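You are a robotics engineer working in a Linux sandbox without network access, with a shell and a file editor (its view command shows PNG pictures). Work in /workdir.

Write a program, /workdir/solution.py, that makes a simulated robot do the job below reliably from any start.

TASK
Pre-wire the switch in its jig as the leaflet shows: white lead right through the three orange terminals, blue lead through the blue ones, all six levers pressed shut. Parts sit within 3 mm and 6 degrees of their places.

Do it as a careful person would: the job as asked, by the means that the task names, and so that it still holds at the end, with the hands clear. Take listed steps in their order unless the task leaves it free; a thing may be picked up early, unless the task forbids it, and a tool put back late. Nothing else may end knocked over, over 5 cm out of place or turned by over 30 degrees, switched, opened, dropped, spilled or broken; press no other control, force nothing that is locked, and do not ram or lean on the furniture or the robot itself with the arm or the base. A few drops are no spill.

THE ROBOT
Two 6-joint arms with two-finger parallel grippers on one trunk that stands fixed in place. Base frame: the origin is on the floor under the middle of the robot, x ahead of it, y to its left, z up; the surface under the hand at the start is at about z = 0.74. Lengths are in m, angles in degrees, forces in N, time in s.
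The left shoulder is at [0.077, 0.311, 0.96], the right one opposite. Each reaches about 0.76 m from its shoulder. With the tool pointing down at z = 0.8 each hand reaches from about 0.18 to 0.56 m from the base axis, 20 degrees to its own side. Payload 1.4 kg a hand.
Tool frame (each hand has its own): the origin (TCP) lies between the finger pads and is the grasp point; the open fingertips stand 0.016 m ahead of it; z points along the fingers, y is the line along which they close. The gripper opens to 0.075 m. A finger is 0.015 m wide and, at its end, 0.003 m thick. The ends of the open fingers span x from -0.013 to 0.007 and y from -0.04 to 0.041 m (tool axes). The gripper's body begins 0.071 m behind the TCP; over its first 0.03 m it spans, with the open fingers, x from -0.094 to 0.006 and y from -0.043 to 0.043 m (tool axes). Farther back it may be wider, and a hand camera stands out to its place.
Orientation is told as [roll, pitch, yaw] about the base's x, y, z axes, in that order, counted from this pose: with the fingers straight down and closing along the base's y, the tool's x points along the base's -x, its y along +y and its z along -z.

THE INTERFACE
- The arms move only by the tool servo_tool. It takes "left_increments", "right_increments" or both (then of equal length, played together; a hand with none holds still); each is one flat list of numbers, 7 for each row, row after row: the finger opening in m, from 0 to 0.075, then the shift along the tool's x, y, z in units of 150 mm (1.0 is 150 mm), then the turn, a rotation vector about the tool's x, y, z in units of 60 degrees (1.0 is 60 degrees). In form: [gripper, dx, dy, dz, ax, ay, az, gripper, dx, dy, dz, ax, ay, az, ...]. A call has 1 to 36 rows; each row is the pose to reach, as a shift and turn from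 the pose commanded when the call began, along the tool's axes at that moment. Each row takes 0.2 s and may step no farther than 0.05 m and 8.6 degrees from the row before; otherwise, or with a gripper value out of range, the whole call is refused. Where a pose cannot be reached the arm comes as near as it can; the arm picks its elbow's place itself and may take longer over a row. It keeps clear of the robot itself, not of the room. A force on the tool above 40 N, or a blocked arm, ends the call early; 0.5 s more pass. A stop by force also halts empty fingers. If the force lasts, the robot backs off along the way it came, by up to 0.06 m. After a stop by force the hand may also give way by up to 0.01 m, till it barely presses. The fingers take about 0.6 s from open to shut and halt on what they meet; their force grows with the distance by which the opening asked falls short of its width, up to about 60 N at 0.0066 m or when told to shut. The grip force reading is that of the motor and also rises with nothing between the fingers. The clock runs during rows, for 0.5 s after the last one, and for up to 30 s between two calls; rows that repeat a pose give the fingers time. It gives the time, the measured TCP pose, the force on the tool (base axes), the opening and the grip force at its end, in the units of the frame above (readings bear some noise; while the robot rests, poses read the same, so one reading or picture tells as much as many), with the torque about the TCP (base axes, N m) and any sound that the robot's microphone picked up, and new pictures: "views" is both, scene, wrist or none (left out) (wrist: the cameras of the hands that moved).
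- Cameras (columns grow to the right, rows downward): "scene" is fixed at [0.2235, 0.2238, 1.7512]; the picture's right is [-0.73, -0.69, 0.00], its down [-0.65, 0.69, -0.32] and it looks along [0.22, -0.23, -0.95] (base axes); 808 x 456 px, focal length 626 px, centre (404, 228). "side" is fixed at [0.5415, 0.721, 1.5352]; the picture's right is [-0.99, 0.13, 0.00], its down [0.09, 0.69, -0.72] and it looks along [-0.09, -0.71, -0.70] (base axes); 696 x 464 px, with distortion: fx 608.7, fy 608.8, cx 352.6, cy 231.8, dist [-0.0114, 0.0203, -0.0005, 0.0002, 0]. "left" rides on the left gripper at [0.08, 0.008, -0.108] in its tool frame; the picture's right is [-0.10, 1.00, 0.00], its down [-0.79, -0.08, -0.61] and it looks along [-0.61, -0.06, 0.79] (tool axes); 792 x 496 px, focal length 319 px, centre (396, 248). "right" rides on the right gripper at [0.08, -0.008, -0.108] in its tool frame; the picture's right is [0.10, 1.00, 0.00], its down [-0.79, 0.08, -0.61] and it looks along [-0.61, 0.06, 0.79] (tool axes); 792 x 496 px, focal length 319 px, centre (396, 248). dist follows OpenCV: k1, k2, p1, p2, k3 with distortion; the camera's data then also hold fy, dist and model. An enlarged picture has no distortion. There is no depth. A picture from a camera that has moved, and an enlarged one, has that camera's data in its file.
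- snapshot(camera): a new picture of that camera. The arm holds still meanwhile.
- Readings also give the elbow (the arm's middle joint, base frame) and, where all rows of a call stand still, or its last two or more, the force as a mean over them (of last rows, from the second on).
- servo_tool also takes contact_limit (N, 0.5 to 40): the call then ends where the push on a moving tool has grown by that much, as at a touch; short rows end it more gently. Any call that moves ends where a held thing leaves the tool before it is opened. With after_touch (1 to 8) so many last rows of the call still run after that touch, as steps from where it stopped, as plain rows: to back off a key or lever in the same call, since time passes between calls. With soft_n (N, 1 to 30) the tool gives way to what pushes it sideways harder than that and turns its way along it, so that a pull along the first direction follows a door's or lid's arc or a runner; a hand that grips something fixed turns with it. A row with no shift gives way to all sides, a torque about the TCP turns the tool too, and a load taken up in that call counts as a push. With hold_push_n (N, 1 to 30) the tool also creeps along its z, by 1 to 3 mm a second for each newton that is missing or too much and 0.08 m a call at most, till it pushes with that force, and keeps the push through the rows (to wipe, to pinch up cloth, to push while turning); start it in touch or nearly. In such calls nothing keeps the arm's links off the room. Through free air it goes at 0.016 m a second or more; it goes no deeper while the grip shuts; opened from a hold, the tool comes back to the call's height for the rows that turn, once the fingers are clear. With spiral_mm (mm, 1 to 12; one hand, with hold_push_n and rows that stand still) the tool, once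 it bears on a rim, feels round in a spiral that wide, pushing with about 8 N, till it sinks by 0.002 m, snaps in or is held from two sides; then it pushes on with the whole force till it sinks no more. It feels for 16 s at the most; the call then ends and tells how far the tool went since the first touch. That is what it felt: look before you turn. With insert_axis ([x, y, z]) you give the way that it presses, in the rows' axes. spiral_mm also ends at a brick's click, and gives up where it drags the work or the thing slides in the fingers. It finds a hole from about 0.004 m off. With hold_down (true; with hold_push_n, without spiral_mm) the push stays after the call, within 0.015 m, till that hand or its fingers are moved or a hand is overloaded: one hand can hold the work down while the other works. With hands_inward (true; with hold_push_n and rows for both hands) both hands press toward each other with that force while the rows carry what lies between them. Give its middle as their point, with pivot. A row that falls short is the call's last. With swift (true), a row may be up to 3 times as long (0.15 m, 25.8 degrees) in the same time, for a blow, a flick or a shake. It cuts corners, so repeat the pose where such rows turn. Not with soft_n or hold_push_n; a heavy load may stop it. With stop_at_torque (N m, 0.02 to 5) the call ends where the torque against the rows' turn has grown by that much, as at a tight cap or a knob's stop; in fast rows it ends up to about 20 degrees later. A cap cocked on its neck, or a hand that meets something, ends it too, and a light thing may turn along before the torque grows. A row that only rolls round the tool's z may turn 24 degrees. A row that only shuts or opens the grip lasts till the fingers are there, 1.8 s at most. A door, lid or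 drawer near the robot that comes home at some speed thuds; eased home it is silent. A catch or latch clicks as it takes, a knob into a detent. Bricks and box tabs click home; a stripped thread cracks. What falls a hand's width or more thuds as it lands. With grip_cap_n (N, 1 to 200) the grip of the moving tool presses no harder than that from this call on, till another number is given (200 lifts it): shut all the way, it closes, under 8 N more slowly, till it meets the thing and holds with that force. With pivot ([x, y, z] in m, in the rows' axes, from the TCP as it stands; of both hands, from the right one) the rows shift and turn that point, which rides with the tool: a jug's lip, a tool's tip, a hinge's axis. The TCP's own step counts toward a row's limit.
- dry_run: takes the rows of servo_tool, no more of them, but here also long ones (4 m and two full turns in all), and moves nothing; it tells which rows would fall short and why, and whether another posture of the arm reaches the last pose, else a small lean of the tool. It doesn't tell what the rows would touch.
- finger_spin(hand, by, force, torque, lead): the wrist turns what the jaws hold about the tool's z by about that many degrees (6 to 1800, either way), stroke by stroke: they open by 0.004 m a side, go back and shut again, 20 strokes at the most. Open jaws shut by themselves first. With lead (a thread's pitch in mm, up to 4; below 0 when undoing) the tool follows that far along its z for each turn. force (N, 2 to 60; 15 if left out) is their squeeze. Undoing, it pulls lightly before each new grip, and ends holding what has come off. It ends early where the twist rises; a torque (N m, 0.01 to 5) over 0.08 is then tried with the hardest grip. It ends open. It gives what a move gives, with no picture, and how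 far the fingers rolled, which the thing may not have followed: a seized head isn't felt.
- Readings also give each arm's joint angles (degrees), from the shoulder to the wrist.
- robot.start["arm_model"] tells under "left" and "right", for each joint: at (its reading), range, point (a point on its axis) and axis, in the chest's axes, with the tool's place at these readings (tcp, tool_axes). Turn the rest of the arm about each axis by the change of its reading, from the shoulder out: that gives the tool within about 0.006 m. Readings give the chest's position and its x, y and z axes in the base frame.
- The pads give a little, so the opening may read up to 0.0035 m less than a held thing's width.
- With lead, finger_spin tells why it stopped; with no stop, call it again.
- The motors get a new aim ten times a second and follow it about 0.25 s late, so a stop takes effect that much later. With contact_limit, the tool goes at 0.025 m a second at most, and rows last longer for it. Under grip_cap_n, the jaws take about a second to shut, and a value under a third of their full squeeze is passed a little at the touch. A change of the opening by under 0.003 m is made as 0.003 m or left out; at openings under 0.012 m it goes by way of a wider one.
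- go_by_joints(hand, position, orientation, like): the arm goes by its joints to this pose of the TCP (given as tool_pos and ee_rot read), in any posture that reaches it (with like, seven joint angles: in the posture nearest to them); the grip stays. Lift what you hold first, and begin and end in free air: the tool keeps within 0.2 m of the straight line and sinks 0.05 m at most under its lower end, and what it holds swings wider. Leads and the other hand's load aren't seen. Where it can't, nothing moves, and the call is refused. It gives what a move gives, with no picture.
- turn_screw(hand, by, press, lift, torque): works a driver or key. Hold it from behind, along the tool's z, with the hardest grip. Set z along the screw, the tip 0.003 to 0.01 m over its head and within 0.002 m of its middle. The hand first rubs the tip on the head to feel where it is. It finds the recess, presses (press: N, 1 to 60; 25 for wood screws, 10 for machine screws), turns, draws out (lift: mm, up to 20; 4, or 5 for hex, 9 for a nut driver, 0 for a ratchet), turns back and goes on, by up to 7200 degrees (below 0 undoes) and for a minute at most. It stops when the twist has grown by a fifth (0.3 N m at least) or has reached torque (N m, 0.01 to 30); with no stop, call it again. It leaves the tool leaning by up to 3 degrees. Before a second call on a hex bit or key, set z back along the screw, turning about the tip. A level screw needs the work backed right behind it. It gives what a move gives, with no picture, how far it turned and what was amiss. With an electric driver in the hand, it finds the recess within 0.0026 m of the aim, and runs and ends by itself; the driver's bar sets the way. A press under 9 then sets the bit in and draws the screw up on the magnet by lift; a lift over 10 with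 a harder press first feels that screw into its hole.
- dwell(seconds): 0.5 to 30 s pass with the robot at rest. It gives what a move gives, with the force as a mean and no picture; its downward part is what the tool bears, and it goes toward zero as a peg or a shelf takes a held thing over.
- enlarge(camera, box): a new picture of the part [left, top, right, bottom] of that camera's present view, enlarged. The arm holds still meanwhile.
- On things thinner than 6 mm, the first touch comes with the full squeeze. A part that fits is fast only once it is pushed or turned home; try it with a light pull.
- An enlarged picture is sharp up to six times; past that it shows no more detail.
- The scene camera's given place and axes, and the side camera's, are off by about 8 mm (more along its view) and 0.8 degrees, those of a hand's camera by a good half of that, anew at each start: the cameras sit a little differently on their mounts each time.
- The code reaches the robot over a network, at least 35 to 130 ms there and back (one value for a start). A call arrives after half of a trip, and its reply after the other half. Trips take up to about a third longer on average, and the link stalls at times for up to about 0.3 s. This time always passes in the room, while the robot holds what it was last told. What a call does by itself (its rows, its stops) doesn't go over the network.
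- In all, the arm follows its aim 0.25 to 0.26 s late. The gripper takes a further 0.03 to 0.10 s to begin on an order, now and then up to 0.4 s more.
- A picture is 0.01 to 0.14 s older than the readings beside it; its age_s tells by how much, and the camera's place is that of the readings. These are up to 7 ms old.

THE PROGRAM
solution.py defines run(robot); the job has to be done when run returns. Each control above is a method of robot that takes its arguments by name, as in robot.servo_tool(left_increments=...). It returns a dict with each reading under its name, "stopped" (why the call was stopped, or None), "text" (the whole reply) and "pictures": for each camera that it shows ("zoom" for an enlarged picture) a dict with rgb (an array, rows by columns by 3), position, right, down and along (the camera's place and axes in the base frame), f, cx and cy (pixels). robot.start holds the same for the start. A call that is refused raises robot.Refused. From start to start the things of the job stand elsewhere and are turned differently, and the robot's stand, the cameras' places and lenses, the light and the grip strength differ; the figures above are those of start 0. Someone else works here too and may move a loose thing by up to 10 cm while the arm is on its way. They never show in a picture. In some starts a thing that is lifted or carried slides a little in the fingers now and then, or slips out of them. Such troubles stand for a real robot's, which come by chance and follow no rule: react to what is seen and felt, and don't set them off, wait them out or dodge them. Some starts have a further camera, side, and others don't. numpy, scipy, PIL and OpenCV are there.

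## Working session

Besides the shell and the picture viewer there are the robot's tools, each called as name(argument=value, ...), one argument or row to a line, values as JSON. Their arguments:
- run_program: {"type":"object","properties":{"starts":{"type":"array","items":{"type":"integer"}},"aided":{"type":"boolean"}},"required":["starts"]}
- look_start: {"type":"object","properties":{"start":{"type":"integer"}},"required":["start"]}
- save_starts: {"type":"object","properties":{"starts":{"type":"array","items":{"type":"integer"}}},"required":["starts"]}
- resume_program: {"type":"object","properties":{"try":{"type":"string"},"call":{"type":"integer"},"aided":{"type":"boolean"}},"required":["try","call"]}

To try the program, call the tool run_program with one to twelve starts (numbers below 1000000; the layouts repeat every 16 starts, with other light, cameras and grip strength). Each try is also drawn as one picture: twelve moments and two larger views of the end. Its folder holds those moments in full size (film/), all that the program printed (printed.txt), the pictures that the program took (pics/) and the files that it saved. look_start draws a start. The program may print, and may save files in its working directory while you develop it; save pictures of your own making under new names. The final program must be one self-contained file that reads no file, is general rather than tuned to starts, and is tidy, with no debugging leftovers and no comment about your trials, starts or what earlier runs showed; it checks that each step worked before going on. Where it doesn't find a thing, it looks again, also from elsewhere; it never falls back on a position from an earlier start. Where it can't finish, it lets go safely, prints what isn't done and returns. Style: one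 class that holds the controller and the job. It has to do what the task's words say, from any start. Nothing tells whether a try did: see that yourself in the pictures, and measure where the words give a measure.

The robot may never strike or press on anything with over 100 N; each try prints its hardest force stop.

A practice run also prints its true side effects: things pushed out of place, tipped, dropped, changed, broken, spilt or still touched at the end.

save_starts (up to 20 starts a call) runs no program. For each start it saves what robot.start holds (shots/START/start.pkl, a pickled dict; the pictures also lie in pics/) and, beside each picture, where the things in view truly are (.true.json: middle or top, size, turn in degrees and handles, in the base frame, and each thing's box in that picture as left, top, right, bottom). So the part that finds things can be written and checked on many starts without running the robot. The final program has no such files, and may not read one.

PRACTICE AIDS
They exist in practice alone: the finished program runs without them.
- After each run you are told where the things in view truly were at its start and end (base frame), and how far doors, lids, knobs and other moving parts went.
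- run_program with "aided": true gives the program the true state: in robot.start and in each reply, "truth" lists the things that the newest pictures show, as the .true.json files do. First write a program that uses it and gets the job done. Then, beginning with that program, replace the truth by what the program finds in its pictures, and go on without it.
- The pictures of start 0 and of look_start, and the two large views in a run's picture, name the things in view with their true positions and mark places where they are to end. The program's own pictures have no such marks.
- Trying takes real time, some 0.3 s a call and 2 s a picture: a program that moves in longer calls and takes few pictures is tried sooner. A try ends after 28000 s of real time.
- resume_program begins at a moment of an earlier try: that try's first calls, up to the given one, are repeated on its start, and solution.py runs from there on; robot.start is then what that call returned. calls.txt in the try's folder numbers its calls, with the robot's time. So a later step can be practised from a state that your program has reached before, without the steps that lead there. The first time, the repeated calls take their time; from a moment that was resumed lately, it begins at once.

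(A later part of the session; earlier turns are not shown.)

```bash
cd /workdir && ls && ls dev runs | head -100 && wc -l src/* && cat src/a_geometry.py
```

```text
build.sh
dev
mont.py
pics
runs
shots
solution.py
src
start0
dev:
an1.py
an3.py
an5.py
ba1.py
ba2.py
ba3.py
ba4.py
ba5.py
base0.py
cal1.py
cal2.py
data.py
dims.py
dims2.py
dims3.py
dims4.py
fing.py
fing2.py
fing3.py
off.py
paints.py
show.sh
stiff.py
t_search.py
vis0.py
wrap.py
x1.py
x2.py
x3.py
x4.py
x5.py
x6.py
x7.py
x8.py

runs:
002_start0
003_start12
004_start12
005_start2
006_start12
007_start12
008_start12
009_start12
010_start12
010_start3
011_start12
011_start3
012_start5
013_start0
013_start12
014_start0
014_start12
015_start0
016_start0
017_start0
018_start0
019_start0
019_start3
020_start0
021_start0
022_start0
022_start3
023_start0
023_start5
  243 src/a_geometry.py
  141 src/b_vision.py
  344 src/c_control.py
  233 src/d_job.py
  961 total
"""Pre-wires the triple switch: seats it in its jig, threads both leads and shuts the six levers.

Things are found by laying solid models over the pictures. One Kalman filter keeps their poses together with
the errors of the joint readings and of the cameras' mounts. Models are in mm, all else in m and radians.
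A model's x points to the dotted end (a lead's: to its tail), its y to the orange side.
"""
from functools import lru_cache
from itertools import product
from types import SimpleNamespace as Record

import cv2
import numpy as np
from numpy.linalg import inv, norm, solve
from scipy.ndimage import binary_closing, binary_dilation, binary_opening, distance_transform_edt, uniform_filter1d
from scipy.spatial import ConvexHull

MM, DEG = 0.001, np.pi / 180
BENCH_Z = 0.74
HANDS = ('left', 'right')
OTHER = {'left': 'right', 'right': 'left'}
JOINTS = [0, 1, 3, 4, 5, 6]             # the readings list one fixed joint more
WIDE = 0.075                            # full opening of the fingers
SHUT = -0.002                           # the pads give: true opening where it reads 0
TIP = np.array([2, 0, 16]) * MM         # middle of the fingertips in the tool's frame
SIGHT = np.array([-0.4, 0, 0.917])      # a hand camera's line of sight that passes clear of its fingers
SAFE_Z = BENCH_Z + 0.135                # the TCP travels at least this high
CLUTTER_HEIGHT, LEAFLET_LEAN = 0.09, 20 * DEG
ROW_UNITS = np.repeat([0.15, 60 * DEG], 3)
PLAY = np.array([.53, 1.3, .8, .65, .67, .68]) * DEG    # first guess of how far friction holds each joint back
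OFFSETS = np.array([.9, .9, .9, 3.5, 2, 2.5]) * DEG     # how far the joint readings may be off
RUN_UP = 1.2 * DEG                      # a joint that has slid this far stops where it is told to
STIFFNESS = np.array([80, 80, 80, 10, 10, 10])      # of the joints, N m a radian
MARGINS = np.array([[8, -8], [8, -8], [33, -8], [7, -7], [8, -8], [7, -7]])     # kept from the joints' limits
STRAIGHT = 24 * DEG                     # the elbow is never stretched beyond this
DRIFT = 0.1 * DEG                       # change of the joint readings' errors over a radian of travel
DETOUR = 5                              # what setting a thing down for a new grasp costs in planning
LEAD_HOLD = 33                          # where a lead is held, mm from its middle toward its tail
THINGS = ('jig', 'rack', 'switch', 'white', 'blue')
CELLS = {'jig': 2 * MM, 'rack': 2 * MM, 'switch': 2 * MM, 'white': MM, 'blue': MM}       # grain of the search
SEAT, NOTCH = 18 * MM, 25 * MM          # heights of the switch in the jig and of the leads in the rack
HOME, STROKE = (31, 11, 22.5), 54.4     # in the switch: where a lead's middle ends, and how deep its tip then is
SURPRISE = np.repeat([2.5 * MM, 1 * DEG], 3)
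FIT_NOISE = np.repeat([0.15 * MM, 0.12 * DEG], 3)

BENCH, WOOD, PALE, ORANGE, BLUE, COPPER, DARK = range(7)
# For each paint, mean and spread of log(r/g), log(b/g) and log(g), taken against the bench's colour.
PAINTS = np.array([[.01, -.01, -.15, .04, .055, .35], [.39, -.5, -.15, .07, .15, .4], [.11, .05, .2, .04, .05, .3],
                   [.72, -.55, -.4, .13, .22, .35], [-.57, .48, -.15, .22, .2, .35], [.46, -.2, -.03, .17, .12, .35],
                   [.12, .04, -.8, .055, .07, .25]])


# ---------------------------------------------------------------- poses and kinematics

def pose(shift=(0, 0, 0), turn=(0, 0, 0)):
    T = np.eye(4)
    T[:3, :3], T[:3, 3] = cv2.Rodrigues(np.array(turn, float))[0], shift
    return T


def yawed(angle):
    return pose(turn=(0, 0, angle))


def pitched(angle):
    return pose(turn=(0, angle, 0))


def framed(axes, origin):
    """The pose with these three axes, which need not be quite square."""
    return pose(origin, cv2.Rodrigues(np.array(axes, float).T.copy())[0].ravel())


def twist(T):
    return np.r_[T[:3, 3], cv2.Rodrigues(T[:3, :3].copy())[0].ravel()]


def carry(T, points):
    return np.asarray(points, float) @ T[:3, :3].T + T[:3, 3]


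def adjoint(T):
    R = T[:3, :3]
    return np.block([[R, np.cross(T[:3, 3], R.T).T], [np.zeros((3, 3)), R]])


def heading(T):
    return np.arctan2(T[1, 0], T[0, 0])


def apart(A, B):
    """Distance and angle between two poses."""
    d = twist(inv(A) @ B)
    return norm(d[:3]), norm(d[3:])


def raised(T, height):
    return pose((0, 0, height)) @ T


DOWN = pitched(np.pi)                   # the tool's axes when it points down at yaw 0


def forward(arm, q):
    """The tool's pose at the joint angles q, with a point on and the direction of each joint's axis."""
    T, points, axes = arm.stand.T, [], []
    for point, axis, angle in zip(arm.points, arm.axes, q - arm.zero):
        points.append(carry(T, point))
        axes.append(T[:3, :3] @ axis)
        step = pose(turn=axis * angle)
        step[:3, 3] = point - step[:3, :3] @ point
        T = T @ step
    return T @ arm.tool, np.array(points), np.array(axes)


def jacobian(points, axes, at):
    return np.c_[np.cross(axes, at - points), axes].T


def inverse(arm, goal, q):
    """The joint angles near q that bring the tool to goal, or None."""
    for _ in range(30):
        T, points, axes = forward(arm, q)
        miss = np.r_[goal[:3, 3] - T[:3, 3], twist(goal @ inv(T))[3:]]
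        if np.abs(miss).max() < 2e-5:
            return (q + np.pi) % (2 * np.pi) - np.pi
        J = jacobian(points, axes, T[:3, 3])
        step = solve(J.T @ J + 1e-5 * np.eye(6), J.T @ miss)
        q = q + step / max(1, np.abs(step).max() / 0.5)
    return None


def posture(arm, goal):
    """The joint angles for goal, if the arm gets there well within its limits; else None."""
    wrist = carry(inv(arm.stand.T) @ goal, (-0.044, 0, -0.24)) - arm.points[0]
    if norm(wrist) > 0.56:
        return None
    swing = np.arctan2(wrist[1], wrist[0]) - np.arctan2(*(arm.points[3] - arm.points[0])[1::-1])
    q = np.array([arm.zero[0] + swing * arm.axes[0, 2], .6, 1.4, 1, np.pi / 2, 0])
    T, _, axes = forward(arm, q)
    q[5] = np.arctan2(np.cross(T[:3, 1], goal[:3, 1]) @ axes[5], T[:3, 1] @ goal[:3, 1])
    q = inverse(arm, goal, q)
    return q if q is not None and (q > arm.limits[:, 0]).all() and (q < arm.limits[:, 1]).all() else None


# ---------------------------------------------------------------- solid models

def box(xs, ys, zs):
    return np.array(list(product(xs, ys, zs)), float)


def peg(x, y, radius, zs, sides=16):
    angles = np.arange(sides) * 2 * np.pi / sides
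    return np.array([(x + radius * np.cos(a), y + radius * np.sin(a), z) for a in angles for z in zs])


def model(solids, gap=1.5):
    """Faces of the (corners, paint) convex solids, and points along their edges."""
    planes, edge = [], []
    for corners, paint in solids:
        faces = ConvexHull(corners).equations
        faces = faces[np.unique(faces.round(4), axis=0, return_index=True)[1]]
        planes.append(faces * [1, 1, 1, MM])
        on = np.abs(corners @ faces[:, :3].T + faces[:, 3]) < 1e-3
        for i, j in zip(*np.nonzero(np.triu(on.astype(int) @ on.T >= 2, 1))):
            span, normals = corners[j] - corners[i], faces[on[i] & on[j]][:2, :3]
            count, along = int(np.ceil(norm(span) / gap)), span / norm(span)
            edge += [((corners[i] + span * (k + .5) / count) * MM, along, normals, paint) for k in range(count)]
    points, tangents, normals, edge_paints = map(np.array, zip(*edge))
    return Record(planes=planes, corners=[corners * MM for corners, _ in solids], paints=[p for _, p in solids],
                  points=points, tangents=tangents, normals=normals, edge_paints=edge_paints)


LEVER_OPEN, LEVER_LENGTH, PIVOT_Y, PIVOT_Z = 60, 17.6, 4.9, 29
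BLOCKS = (-19.5, 0, 19.5)
SIDES = {'white': 1, 'blue': -1}
LEVERS = [(side, x) for side in (1, -1) for x in BLOCKS]


def lever_solid(side, x, degrees):
    blade = box((-5.3, 5.3), (-2, LEVER_LENGTH), (-1.1, 1.3))
    return carry(pose((x, PIVOT_Y, PIVOT_Z), (degrees * DEG, 0, 0)), blade) * [1, side, 1], ORANGE if side > 0 else BLUE


@lru_cache(None)
def switch_model(angles):
    plate = np.vstack([box((-50, 50), (-16, 16), (4.2, 9.2)), box((-38, 38), (-29, 29), (4.2, 9.2))])
    blocks = [(box((x - 8, x + 8), (-21, 21), (9.2, 27.5)), PALE) for x in BLOCKS]
    return model([(plate, PALE)] + blocks + [lever_solid(*lever, a) for lever, a in zip(LEVERS, angles)])


@lru_cache(None)
def hand_model(opening):
    """The fingers at this opening (mm) and the gripper's body; only the fingers' ends are true to shape."""
    cuts = [box(xs, ys, [z]) for z, xs, ys in (
        (16, (5.2, -1.9), (0, 1.5)), (15, (7, -4.6), (0, 2.7)), (-2, (7, -19.9), (0, 5.7)),
        (-12, (7, -28.8), (.8, 7.5)), (-28, (7, -43.2), (1.5, 14)), (-71, (7, -94), (3, 22)))]
    pieces = [np.vstack(cuts[a:b]) + [0, opening / 2, 0] for a, b in ((0, 3), (2, 4), (3, 5), (4, 6))]
    body = [box((-94, 7), (-56, 56), (-71, -100)), box((-90, 2), (-45, 45), (-100, -250))]
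    hand = model([(V, DARK) for V in [V * [1, side, 1] for V in pieces for side in (1, -1)] + body], 1)
    keep = hand.points[:, 2] > -20 * MM
    for field in ('points', 'tangents', 'normals', 'edge_paints'):
        setattr(hand, field, getattr(hand, field)[keep])
    return hand


def jig_model():
    solids = [(box((-79.6, 79.6), (-51.6, 51.6), (0, 18)), WOOD)]
    solids += [(peg(70, 11 * side, 5.6, (18, 18.2)), paint) for side, paint in ((1, PALE), (-1, BLUE))]
    solids += [(box((52 * end, 61.1 * end), (-13, 13), (18, 30.6)), WOOD) for end in (1, -1)]
    for end, side in product((1, -1), (1, -1)):
        solids += [(peg(70 * end, 42.15 * side, 3.1, (18, 20)), PALE),
                   (box((20 * end, 37 * end), (32.7 * side, 39 * side), (18, 30.6)), WOOD)]
    return model(solids)


def rack_model():
    solids = [(box((-61.6, 61.6), (-41.5, 41.5), (0, 6)), WOOD)] + [(peg(x, 0, 2.8, (6, 8.2)), PALE) for x in (-12, 12)]
    walls = [((-22, 22), (-16, 16)), ((22, 42), (28, 42)), ((-42, -22), (-42, -28))]
    for xs, (foot, top) in product(((-40, -32), (46, 54)), walls):
        solids.append((np.vstack([box(xs, foot, (6, 23)), box(xs, top, [29])]), WOOD))
    return model(solids)


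def lead_model(paint):
    return model([(peg(0, 0, 1.6, (-4, 58), 12)[:, [2, 0, 1]], paint),
                  (peg(0, 0, .95, (-58, -4), 8)[:, [2, 0, 1]], COPPER)], 1)


# Balls (x, y, z, radius) in the tool's frame that enclose the hand above its fingertips, and its camera.
HAND_BALLS = np.array([[-20, 0, -25, 22], [-45, 0, -50, 25], [-72, 28, -85, 28], [-72, -28, -85, 28],
                       [-15, 28, -85, 28], [-15, -28, -85, 28], [-44, 0, -140, 50], [-44, 0, -210, 60],
                       [40, 0, -120, 20], [88, 0, -118, 28]]) * MM


def arm_balls(arm, q):
    T, points, _ = forward(arm, q)
    links = np.vstack([np.linspace(points[1], points[2], 5), np.linspace(points[2], points[3], 6), points[4]])
    return np.vstack([links, carry(T, HAND_BALLS[:, :3])]), np.r_[np.full(len(links), 0.045), HAND_BALLS[:, 3]]


def gap_between(these, those):
    return (norm(these[0][:, None] - those[0], axis=2) - these[1][:, None] - those[1]).min()
```

```bash
cd /workdir && cat src/b_vision.py
```

```text
# ---------------------------------------------------------------- pictures

def bench_colour(rgb, usual=(112, 130, 118)):
    """The colour of the green bench in this picture, if enough of it shows."""
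    some = cv2.blur(rgb, (3, 3))[::3, ::3].reshape(-1, 3) + 4.
    red, blue = np.log(some[:, 0] / some[:, 1]), np.log(some[:, 2] / some[:, 1])
    green = (red + blue < -.14) & (-.45 < red) & (red < -.02) & (-.35 < blue) & (blue < .12) & (some[:, 1] > 50)
    return np.median(some[green], 0) if green.mean() > 0.03 else np.array(usual, float)


def project(view, points):
    local = carry(inv(view.T), points)
    return local[..., :2] / np.maximum(local[..., 2:], 0.01) * view.f + view.centre


def paint_odds(view, rgb):
    """For each colour in rgb, the probability of each paint."""
    logs = np.log((rgb + 4) / view.bench)
    traits = np.stack([logs[..., 0] - logs[..., 1], logs[..., 2] - logs[..., 1], logs[..., 1]], -1)
    miss = (traits[..., None, :] - PAINTS[:, :3]) / PAINTS[:, 3:]
    odds = (1 + (miss ** 2).sum(-1) / 6) ** -4.5 / PAINTS[:, 3:].prod(1)
    return odds / odds.sum(-1, keepdims=True)


def sample(view, pixels):
    return cv2.remap(view.rgb, pixels.astype(np.float32), None, cv2.INTER_LINEAR, borderMode=cv2.BORDER_REPLICATE)


def cast(things, eye, points):
    """Where (1 is at the point) and on what paint the rays from eye through the points first meet a thing."""
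    nearest, paints = np.full(len(points), np.inf), np.full(len(points), BENCH)
    for shape, T in things:
        origin, rays = carry(inv(T), eye), (points - eye) @ T[:3, :3]
        for faces, paint in zip(shape.planes, shape.paints):
            rate = faces[:, :3] @ rays.T
            at = -(faces[:, :3] @ origin + faces[:, 3])[:, None] / np.where(rate == 0, 1e-12, rate)
            enter, leave = np.where(rate < 0, at, -np.inf).max(0), np.where(rate >= 0, at, np.inf).min(0)
            hit = (enter < leave) & (enter > 0) & (enter < nearest)
            nearest[hit], paints[hit] = enter[hit], paint
    return nearest, paints


def outline(view, shape, T, others):
    """The edge points of the shape that this view should show between two paints."""
    eye, points = view.T[:3, 3], carry(T, shape.points)
    rays, pixels, normals = points - eye, project(view, points), shape.normals @ T[:3, :3].T
    rim = np.einsum('nkj,nj->nk', normals, rays).prod(1) < 0
    index = np.nonzero(rim & (pixels > 3).all(1) & (pixels < np.array(view.rgb.shape[1::-1]) - 4).all(1))[0]
    points, rays = points[index], rays[index]
    out = np.cross(rays, shape.tangents[index] @ T[:3, :3].T)
    out *= (np.sign((out * normals[index].sum(1)).sum(1)) / norm(out, axis=1))[:, None]
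    things, depth = [(shape, T), *others], norm(rays, axis=1)
    at_inner, inner = cast(things, eye, points - out * 0.01 * MM)
    at_outer, outer = cast(things, eye, points + out * 0.3 * MM)
    keep = (inner == shape.edge_paints[index]) & (inner != outer)
    keep &= (at_inner > 1 - 1.5 * MM / depth) & (at_outer > 1 - 3 * MM / depth)
    across = out[keep] @ view.T[:3, :2]
    return Record(points=shape.points[index[keep]], pixels=pixels[index[keep]], inner=inner[keep], outer=outer[keep],
                  across=across / norm(across, axis=1, keepdims=True))


def match(view, edge, reach):
    """How far across the outline (pixels) the picture shows each of its edges, and how surely (0 to 1)."""
    steps, rows = np.arange(-reach - 4, reach + 5), np.arange(len(edge.pixels))
    grid = edge.pixels[:, None] + steps[:, None] * edge.across[:, None]
    rgb = sum(sample(view, grid + k * edge.across[:, None, ::-1] * [1.2, -1.2]) for k in (-1, 0, 1)) / 3
    odds = uniform_filter1d(paint_odds(view, rgb), 3, axis=1)
    inner, outer = odds[rows, :, edge.inner], odds[rows, :, edge.outer]
    outer = outer + (1 - inner - outer) * np.where(edge.outer == BENCH, .4, .1)[:, None]
    likely = np.sqrt((inner[:, 1:-7] + .003) * (outer[:, 7:-1] + .003))
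    slope = norm(rgb[:, 2:] - rgb[:, :-2], axis=2)
    best = (likely * np.sqrt(slope[:, 3:-3]) * np.exp(-.5 * (steps[4:-4] / reach) ** 2)).argmax(1)
    peak = best + 2 + np.argmax([slope[rows, best + k] for k in (2, 3, 4)], 0)
    before, top, after = (slope[rows, peak + k] for k in (-1, 0, 1))
    nudge = np.clip((before - after) / (2 * np.minimum(before - 2 * top + after, -1e-3)), -.7, .7)
    return steps[peak + 1] + nudge, np.clip(likely[rows, best] * 2 - .3, 0, 1) * np.clip(top / 20, 0, 1)


def fit(view, shape, T, others, spread, start=None):
    """Lays the shape over the picture. T is the expected pose and spread its covariance; start is a better guess."""
    expected, hold = T, inv(spread)
    scale = view.f / norm(T[:3, 3] - view.T[:3, 3])
    doubt = np.sqrt(np.diag(spread)[:3].max()) + 0.04 * np.sqrt(np.diag(spread)[4:].max())
    reach = np.clip(2.5 * doubt, 3 * MM, 8 * MM) * scale
    if start is not None:
        T, reach = start, 4 * MM * scale
    for reach in [int(r) for r in reach / 2. ** np.arange(5) if r > 4] + [3, 3]:
        edge = outline(view, shape, T, others)
        if len(edge.pixels) < 12:
            return Record(T=expected, share=0, count=0)
        offset, sure = match(view, edge, reach)
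        seen = edge.pixels + offset[:, None] * edge.across
        for width in np.maximum(reach / np.array([1, 2, 3, 4]), 1):
            M = inv(view.T) @ T
            local = carry(M, edge.points)
            miss = ((seen - project(view, carry(T, edge.points))) * edge.across).sum(1)
            pull = np.c_[edge.across, -(edge.across * local[:, :2]).sum(1) / local[:, 2]] * view.f / local[:, 2:]
            J = np.c_[pull @ M[:3, :3], np.cross(edge.points, pull @ M[:3, :3])]
            weight = sure / (1 + (miss / width) ** 2) ** 2 / (2 * width) ** 2
            info = J.T @ (J * weight[:, None])
            step = solve(info + hold, J.T @ (weight * miss) - hold @ twist(inv(expected) @ T))
            T = T @ pose(step[:3], step[3:])
    good = (sure > .3) & (np.abs(miss) < max(1.5, 0.35 * MM * scale))
    return Record(T=T, info=info, share=good.mean(), count=good.sum())


def overhead(view, middle, cells, cell):
    """The picture spread on a level grid round middle: the grid's points and the odds of each paint there."""
    x, y = np.meshgrid(*(np.arange(-n, n + 1) * cell for n in cells))
    grid = np.dstack([x, y, 0 * x]) + middle
    pixels = project(view, grid)
    inside = ((pixels > 0) & (pixels < view.rgb.shape[1::-1])).all(-1, keepdims=True)
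    return grid, np.where(inside, paint_odds(view, sample(view, pixels)), 1 / len(PAINTS)).astype(np.float32)


def search(view, shape, T, reach, turns, cell=2 * MM, count=3):
    """The poses, slid by up to reach and turned about the vertical from T, where the shape's paints fit best."""
    eye, origin = view.T[:3, 3], T[:3, 3]
    level = np.mean([carry(T, V)[:, 2].max() for V in shape.corners])
    half = int(norm(np.vstack(shape.corners), axis=1).max() / cell * 1.25) + 6
    cells = np.ceil(np.broadcast_to(reach, 2) / cell).astype(int)
    odds = cv2.GaussianBlur(overhead(view, np.r_[origin[:2], level], cells + half, cell)[1], (0, 0), .7)
    poses, scores = [pose(origin) @ yawed(a) @ pose(-origin) @ T for a in turns], []
    for Q in poses:
        drawn = np.zeros((2 * half + 1,) * 2, np.uint8)
        for V, paint in sorted(zip([carry(Q, V) for V in shape.corners], shape.paints), key=lambda s: s[0][:, 2].max()):
            flat = eye[:2] + (V[:, :2] - eye[:2]) * (level - eye[2]) / (V[:, 2:] - eye[2])
            hull = cv2.convexHull((((flat - origin[:2]) / cell + half) * 16).astype(np.int32))
            cv2.fillConvexPoly(drawn, hull, paint, cv2.LINE_8, 4)
        ring = (cv2.dilate(drawn, np.ones((9, 9))) > 0) & (cv2.dilate(drawn, np.ones((3, 3))) == 0)
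        layers = [(odds[..., p].copy(), drawn == p) for p in np.unique(drawn)[1:]] + [(1 - odds[..., shape.paints[0]], ring)]
        means = [cv2.matchTemplate(layer, (mask / mask.sum()).astype(np.float32), cv2.TM_CCORR) for layer, mask in layers]
        scores.append(np.mean(np.log(np.clip(means + means[-1:] * 2, 0, 1) + .02), 0))
    best, turn, found = np.max(scores, 0), np.argmax(scores, 0), []
    for _ in range(count):
        row, column = np.unravel_index(best.argmax(), best.shape)
        found.append(pose(np.r_[(np.array([column, row]) - cells) * cell, 0]) @ poses[turn[row, column]])
        cv2.circle(best, (int(column), int(row)), int(0.02 / cell), -9, -1)
    return found
```

```bash
cd /workdir && cat src/c_control.py
```

```text
# ---------------------------------------------------------------- the robot and its job

def sigmas(*values):
    """Standard deviations of a pose from three in mm and three in degrees."""
    return np.array(values, float) * np.repeat([MM, DEG], 3)


def read_pose(reading, hand):
    roll, pitch, yaw = np.array(reading[hand + '_ee_rot']) * DEG
    return pose(reading[hand + '_tool_pos']) @ yawed(yaw) @ pitched(pitch) @ pose(turn=(roll, 0, 0)) @ DOWN


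def camera_pose(picture):
    return framed([picture['right'], picture['down'], picture['along']], picture['position'])


def fingertips(point, yaw=0, lean=0):
    """The tool's pose with its tips at point (mm); it leans toward its camera's side."""
    return pose(np.array(point) * MM) @ yawed(yaw * DEG) @ pitched(-lean * DEG) @ DOWN @ pose(-TIP)


def backed(T, distance):
    return T @ pose((0, 0, -distance))


class Mishap(Exception):
    """A step did not go as it should."""


class Wiring:
    def __init__(self, robot):
        self.robot = robot
        self.frames, self.covariance = {}, np.zeros((0, 0))
        self.arms = {hand: self.make_arm(hand) for hand in HANDS}
        self.lenses = {}
        self.shapes = {'jig': jig_model(), 'rack': rack_model(), 'white': lead_model(PALE), 'blue': lead_model(BLUE)}
        self.levers = dict.fromkeys(LEVERS, LEVER_OPEN)
        self.clutter = None
        for camera in (*HANDS, 'scene'):
            picture = robot.start['pictures'][camera]
            T, parent, doubt = camera_pose(picture), None, sigmas(8, 8, 12, .8, .8, .8)
            if camera in HANDS:
                T, parent, doubt = inv(read_pose(robot.start, camera)) @ T, camera, sigmas(4, 4, 4, .35, .35, .35)
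            self.enter(camera + ' camera', parent, T, doubt)
            self.lenses[camera] = Record(f=picture['f'], centre=np.array([picture['cx'], picture['cy']]),
                                         size=np.array(picture['rgb'].shape[1::-1]), bench=bench_colour(picture['rgb']))

    def make_arm(self, hand):
        start = self.robot.start
        self.enter(hand + ' stand', None, np.eye(4), sigmas(14, 10, 6, .45, .65, .3))
        self.enter(hand, hand + ' stand', None, OFFSETS)
        chain, chest = start['arm_model'][hand], framed(start['chest axes'], start['chest position'])
        axes = np.array(chain['axis'])[JOINTS] @ chest[:3, :3].T
        arm = Record(points=carry(chest, chain['point'])[JOINTS], axes=axes / norm(axes, axis=1, keepdims=True),
                     zero=np.array(chain['at'])[JOINTS] * DEG, tool=chest @ framed(chain['tool_axes'], chain['tcp']),
                     limits=(np.array(chain['range'])[JOINTS] + MARGINS) * DEG, offset=np.zeros(6),
                     stand=self.frames[hand + ' stand'], command=read_pose(start, hand), grip=start[hand + '_gripper_width'],
                     lag=np.c_[np.zeros(6), PLAY], lag_doubt=np.tile(np.eye(2) * (0.3 * DEG) ** 2, (6, 1, 1)))
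        arm.q, arm.opening = inverse(arm, arm.command, arm.zero), arm.grip
        return arm

    # ------------------------------------------------------------ what is where

    def enter(self, name, parent, T, doubt):
        """Starts afresh on the pose of name, given in its parent's frame."""
        if name not in self.frames:
            self.frames[name] = Record(slot=slice(len(self.covariance), len(self.covariance) + 6))
            self.covariance = np.pad(self.covariance, (0, 6))
        frame = self.frames[name]
        frame.parent, frame.T = parent, T
        self.covariance[frame.slot] = self.covariance[:, frame.slot] = 0
        self.loosen(name, doubt)

    def loosen(self, name, doubt):
        slot = self.frames[name].slot
        self.covariance[slot, slot] += np.diag(doubt ** 2)

    def attach(self, name, parent, doubt):
        """From now on name rides with parent."""
        frame, T = self.frames[name], self.where(name)
        change = np.eye(len(self.covariance))
        change[frame.slot] = adjoint(inv(T)) @ (self.sway(name) - self.sway(parent))
        self.covariance = change @ self.covariance @ change.T
        frame.parent, frame.T = parent, inv(self.where(parent)) @ T
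        self.loosen(name, doubt)

    def where(self, name):
        if name is None:
            return np.eye(4)
        if name in HANDS:
            return forward(self.arms[name], self.joints(name))[0]
        return self.where(self.frames[name].parent) @ self.frames[name].T

    def joints(self, hand):
        return self.arms[hand].q + self.arms[hand].offset

    def sway(self, name):
        """How the errors that the filter keeps move name, as twists in the base frame."""
        if name is None:
            return np.zeros((6, len(self.covariance)))
        frame = self.frames[name]
        J = self.sway(frame.parent)
        if name in HANDS:
            J[:, frame.slot] = jacobian(*forward(self.arms[name], self.joints(name))[1:], np.zeros(3))
        else:
            J[:, frame.slot] = adjoint(self.where(name))
        return J

    def shape(self, name):
        if name in HANDS:
            return hand_model(round(self.arms[name].opening / MM, 1))
        return switch_model(tuple(self.levers.values())) if name == 'switch' else self.shapes[name]

    def others(self, name):
        return [(self.shape(n), self.where(n)) for n in THINGS + HANDS if n != name and n in self.frames]

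    # ------------------------------------------------------------ looking

    def picture(self, camera, about=None, margin=0.015):
        """A new view: the whole, or enlarged round the points about."""
        lens = self.lenses[camera]
        if about is None:
            picture = self.robot.snapshot(camera=camera)['pictures'][camera]
        else:
            plain = Record(T=self.where(camera + ' camera'), f=lens.f, centre=lens.centre)
            pixels = project(plain, about)
            room = np.ptp(pixels, axis=0) + 2 * margin * lens.f / norm(np.mean(about, 0) - plain.T[:3, 3])
            half = lens.size * np.clip((room / lens.size).max(), 1 / 5, 1) / 2
            middle = np.clip((pixels.min(0) + pixels.max(0)) / 2, half, lens.size - half)
            corners = np.r_[middle - half, middle + half].round().astype(int).tolist()
            picture = self.robot.enlarge(camera=camera, box=corners)['pictures']['zoom']
        lens.bench = bench_colour(picture['rgb'], lens.bench)
        return Record(camera=camera + ' camera', T=self.where(camera + ' camera'), bench=lens.bench, f=picture['f'],
                      centre=np.array([picture['cx'], picture['cy']]) - .5,
                      rgb=cv2.GaussianBlur(picture['rgb'].astype(np.float32), (0, 0), .8))

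    def look(self, camera, *names, margin=0.015):
        return self.picture(camera, np.vstack([carry(self.where(n), self.shape(n).points[::5]) for n in names]), margin)

    def doubt(self, camera, name):
        """How the filter's errors show in a camera's fit of name, and the covariance of that fit's error."""
        H = adjoint(inv(self.where(name))) @ (self.sway(name) - self.sway(camera))
        sight = np.r_[self.seen_from(name, camera)[:3, 3], 0, 0, 0] * (0.04 if name in SIDES else 0.006)
        return H, H @ self.covariance @ H.T + np.diag(FIT_NOISE ** 2) + np.outer(sight, sight)

    def measure(self, view, name, starts=(None,), least=0.5):
        """Fits name in the view and, if at least that share of its outline is there, updates the filter."""
        view.T, T, shape, others = self.where(view.camera), self.where(name), self.shape(name), self.others(name)
        spread = self.doubt(view.camera, name)[1]
        found = max((fit(view, shape, T, others, spread, start) for start in starts), key=lambda f: f.share)
        if found.share < 0.75:
            wider = fit(view, shape, T, others, spread + np.diag(SURPRISE ** 2), starts[0])
            found = wider if wider.share > found.share + 0.1 else found
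        self.last_fit = found
        if found.share < least or found.count < 20:
            return False
        seen, total = inv(view.T) @ found.T, np.zeros(len(self.covariance))
        for _ in range(3):
            H, spread = self.doubt(view.camera, name)
            gain = self.covariance @ H.T @ inv(spread)
            errors = gain @ (twist(self.seen_from(name, view.camera) @ seen) + H @ total) - total
            total += errors
            for key, frame in self.frames.items():
                if key in HANDS:
                    self.arms[key].offset += errors[frame.slot]
                else:
                    frame.T = frame.T @ pose(*errors[frame.slot].reshape(2, 3))
        self.covariance -= gain @ (spread - inv(inv(spread) + found.info)) @ gain.T
        view.T = self.where(view.camera)
        return True

    def spot(self, view, name, reach=0.04, turn=12):
        """Like measure, for a level thing that may be as far as reach and turn (degrees) from where it is expected."""
        view.T = self.where(view.camera)
        turns = np.arange(-turn, turn + 1, 4) * DEG
        starts = search(view, self.shape(name), self.where(name), reach, turns, CELLS[name], 2)
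        return self.measure(view, name, starts)

    def seen_from(self, frame, name):
        return inv(self.where(frame)) @ self.where(name)

    # ------------------------------------------------------------ moving

    def note(self, reply):
        for hand, arm in self.arms.items():
            q = inverse(arm, arm.stand.T @ read_pose(reply, hand), arm.q)
            way = np.abs(q - arm.q).sum()
            if way > 0.1 * DEG:
                self.loosen(hand, np.full(6, DRIFT * np.sqrt(way + 0.3)))
            arm.q, arm.opening = q, reply[hand + '_gripper_width'] or SHUT
        self.reading = reply

    def command(self, hand, aims):
        """Sends the poses of these motor angles as rows."""
        arm, rows = self.arms[hand], []
        last = arm.command
        for aim in aims:
            step = twist(inv(arm.stand.T @ last) @ forward(arm, aim)[0])
            parts = int(max(norm(step[:3]) / 0.045, norm(step[3:]) / (8 * DEG))) + 1
            rows += [last @ pose(step[:3] * k / parts, step[3:] * k / parts) for k in range(1, parts + 1)]
            last = rows[-1]
        while rows:
            turns = [apart(arm.command, T)[1] for T in rows[:36]]
            count = next((k for k, turn in enumerate(turns) if turn > 150 * DEG), len(turns))
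            batch, rows = rows[:count], rows[count:]
            numbers = [np.r_[arm.grip, twist(inv(arm.command) @ T) / ROW_UNITS] for T in batch]
            reply = self.robot.servo_tool(**{hand + '_increments': np.ravel(numbers).tolist()})
            self.note(reply)
            arm.command = batch[-1]
            if reply['stopped'] or 'out of reach' in reply['text']:
                arm.command = read_pose(reply, hand)
                raise Mishap(reply['stopped'] or f'the {hand} hand fell short of its path')

    def follow(self, hand, path, free=True):
        """Leads the joints along the path, each motor ahead of its joint by what friction holds it back."""
        arm = self.arms[hand]
        began, path = self.joints(hand), np.array(path)
        ways = np.clip(np.diff(path, axis=0, prepend=[began]) / (0.05 * DEG), -1, 1)
        aims = path - arm.offset + arm.lag[:, 0]
        ahead = aims + ways * arm.lag[:, 1]
        self.command(hand, [*ahead, ahead[-1], ahead[-1], aims[-1]])
        slid = (np.vstack([began, path])[-8:] - path[-1]) * -ways[-1]
        for k in np.nonzero(free & (slid.max(0) > 0.7 * RUN_UP))[0]:
            H, doubt = np.array([1, ways[-1, k]]), arm.lag_doubt[k] + np.eye(2) * (0.1 * DEG) ** 2
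            gain = doubt @ H / (H @ doubt @ H + (0.12 * DEG) ** 2)
            arm.lag[k] = np.clip(arm.lag[k] + gain * (path[-1, k] - self.joints(hand)[k]), (-2 * DEG, 0), 2.5 * DEG)
            arm.lag_doubt[k] = doubt - np.outer(gain, H @ doubt)

    def line(self, hand, goals, pace=0.012, q=None):
        """Joint angles along straight lines from q (or from here) through the goals, pace apart."""
        arm, q, path = self.arms[hand], self.joints(hand) if q is None else q, []
        T = forward(arm, q)[0]
        for goal in goals:
            step = twist(inv(T) @ goal)
            parts = int(max(norm(step[:3]), norm(step[3:]) * 0.2) / pace) + 1
            for k in range(1, parts + 1):
                nearer = inverse(arm, T @ pose(step[:3] * k / parts, step[3:] * k / parts), q)
                q = q if nearer is None or nearer[2] < STRAIGHT else nearer
                path.append(q)
            T = goal
        return path

    def move(self, hand, goal, pace=0.012, free=True):
        self.follow(hand, self.line(hand, [goal], pace), free)

    def stroke(self, hand, start, goal):
        """Goes to start and runs from there to goal. Joints with little to do get a run-up of their own."""
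        back = self.line(hand, [start])
        end = self.line(hand, [goal], q=back[-1])[-1]
        way = end - back[-1]
        extra = np.sign(way) * np.minimum(np.abs(way) - RUN_UP, 0)
        back = back + np.outer(np.linspace(0, 1, len(back) + 1)[1:], extra)
        self.follow(hand, back, False)
        self.follow(hand, np.linspace(back[-1], end, 7)[1:])

    def settle(self, hand, start, goal, frame, within, point=TIP):
        """Repeats a stroke through free air until this point of the hand is within so many mm along the frame's axes."""
        for attempt in range(5):
            miss = (carry(self.where(hand), point) - carry(goal, point)) @ self.where(frame)[:3, :3]
            if norm(miss / MM / within) < 1 + 0.1 * attempt:
                return
            self.stroke(hand, start, goal)

    def push(self, hand, q, forces, point=TIP):
        """Sets the motors so far beyond the posture q that this point of the hand bears on with these forces."""
        arm = self.arms[hand]
        T, points, axes = forward(arm, q)
        torques = np.array(forces) @ jacobian(points, axes, carry(T, point))[:3]
        self.command(hand, q - arm.offset + arm.lag[:, 0] + torques / STIFFNESS)

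    def travel(self, hand, goal):
        """Goes to goal by way of a height that clears everything on the bench."""
        arm, here = self.arms[hand], self.where(hand)
        path = self.line(hand, [raised(here, SAFE_Z - here[2, 3])], 0.02) if here[2, 3] < SAFE_Z else [self.joints(hand)]
        end = posture(arm, goal)
        if end is None:
            raise Mishap(f'the {hand} hand cannot reach where it has to go')
        above = posture(arm, raised(goal, SAFE_Z - goal[2, 3])) if goal[2, 3] < SAFE_Z else None
        for q in (end,) if above is None else (above, end):
            distance, angle = apart(forward(arm, path[-1])[0], forward(arm, q)[0])
            path += list(np.linspace(path[-1], q, int(max(distance / 0.025, angle / (6 * DEG))) + 2)[1:])
        self.follow(hand, path, False)

    def fingers(self, hand, opening):
        arm = self.arms[hand]
        rows = 2 + int(abs(opening - arm.opening) / 0.02)
        arm.grip = opening
        self.note(self.robot.servo_tool(**{hand + '_increments': [opening, 0, 0, 0, 0, 0, 0] * rows}))
        return arm.opening

    def park(self, hand):
        rest = fingertips((240, 450, 930) if hand == 'left' else (265, -300, 930))
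        if apart(self.where(hand), rest)[0] > 0.04:
            self.travel(hand, rest)

    # ------------------------------------------------------------ planning

    def clutter_at(self, points):
        """The distances from these points to any clutter and to the foot of clutter that may be tall."""
        if self.clutter is None:
            return np.ones((2, len(points)))
        cells = ((points[:, :2] - self.clutter.origin) / self.clutter.cell).round().astype(int)
        index = tuple(np.clip(cells[:, ::-1], 0, np.array(self.clutter.low.shape) - 1).T)
        return self.clutter.low[index], self.clutter.tall[index]

    def clearance(self, T):
        """The least gap between a hand at T and what stands on the bench."""
        centres = carry(T, HAND_BALLS[:, :3])
        height, (low, tall) = centres[:, 2] - BENCH_Z, self.clutter_at(centres)
        gaps = [height + 0.01, np.hypot(low, np.maximum(height - CLUTTER_HEIGHT, 0)),
                tall * np.cos(LEAFLET_LEAN) + height * np.sin(LEAFLET_LEAN)]
        return (gaps - HAND_BALLS[:, 3]).min()

    def strain(self, hand, T):
        """How awkward this pose is for the hand: infinite out of reach, large near obstacles or stretched."""
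        q = posture(self.arms[hand], T)
        if q is None:
            return np.inf
        return (max(0, 0.025 - self.clearance(T)) / 0.01) ** 2 + (max(0, 60 * DEG - q[2]) / (20 * DEG)) ** 2

    def face(self, hand, target, bearing, elevation, distance, avoid=()):
        """Points the hand's camera at target from as near this bearing and elevation (degrees) as it can.

        It keeps away from the other arm, also in the postures in avoid that this will take.
        """
        options, avoid = [], [arm_balls(self.arms[OTHER[hand]], q) for q in (self.joints(OTHER[hand]), *avoid)]
        for turn, rise, more in product((0, 15, -15, 30, -30, 50, -50), (0, 10, -10, 20), (0, 0.04, 0.08, 0.12)):
            eye = self.frames[hand + ' camera'].T[:3, 3] + SIGHT * (distance + more)
            T = pose(target) @ yawed((bearing + turn) * DEG) @ pitched((elevation + rise - 66) * DEG) @ DOWN @ pose(-eye)
            options.append((abs(turn) / 20 + abs(rise) / 10 + more / 0.08, T))
        best = (np.inf, None)
        for cost, T in sorted(options, key=lambda option: option[0]):
            q = posture(self.arms[hand], T) if cost < best[0] and T[2, 3] > BENCH_Z + 0.085 else None
            if q is not None and min(gap_between(arm_balls(self.arms[hand], q), balls) for balls in avoid) > 0.055:
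                best = min(best, (cost + self.strain(hand, T), T), key=lambda option: option[0])
        if best[0] < 10:
            self.travel(hand, best[1])
        return best[0] < 10

    def bearing(self, hand, target):
        """The direction (degrees) from the hand's shoulder to target."""
        return np.arctan2(*(target - self.arms[hand].points[0])[1::-1]) / DEG
```

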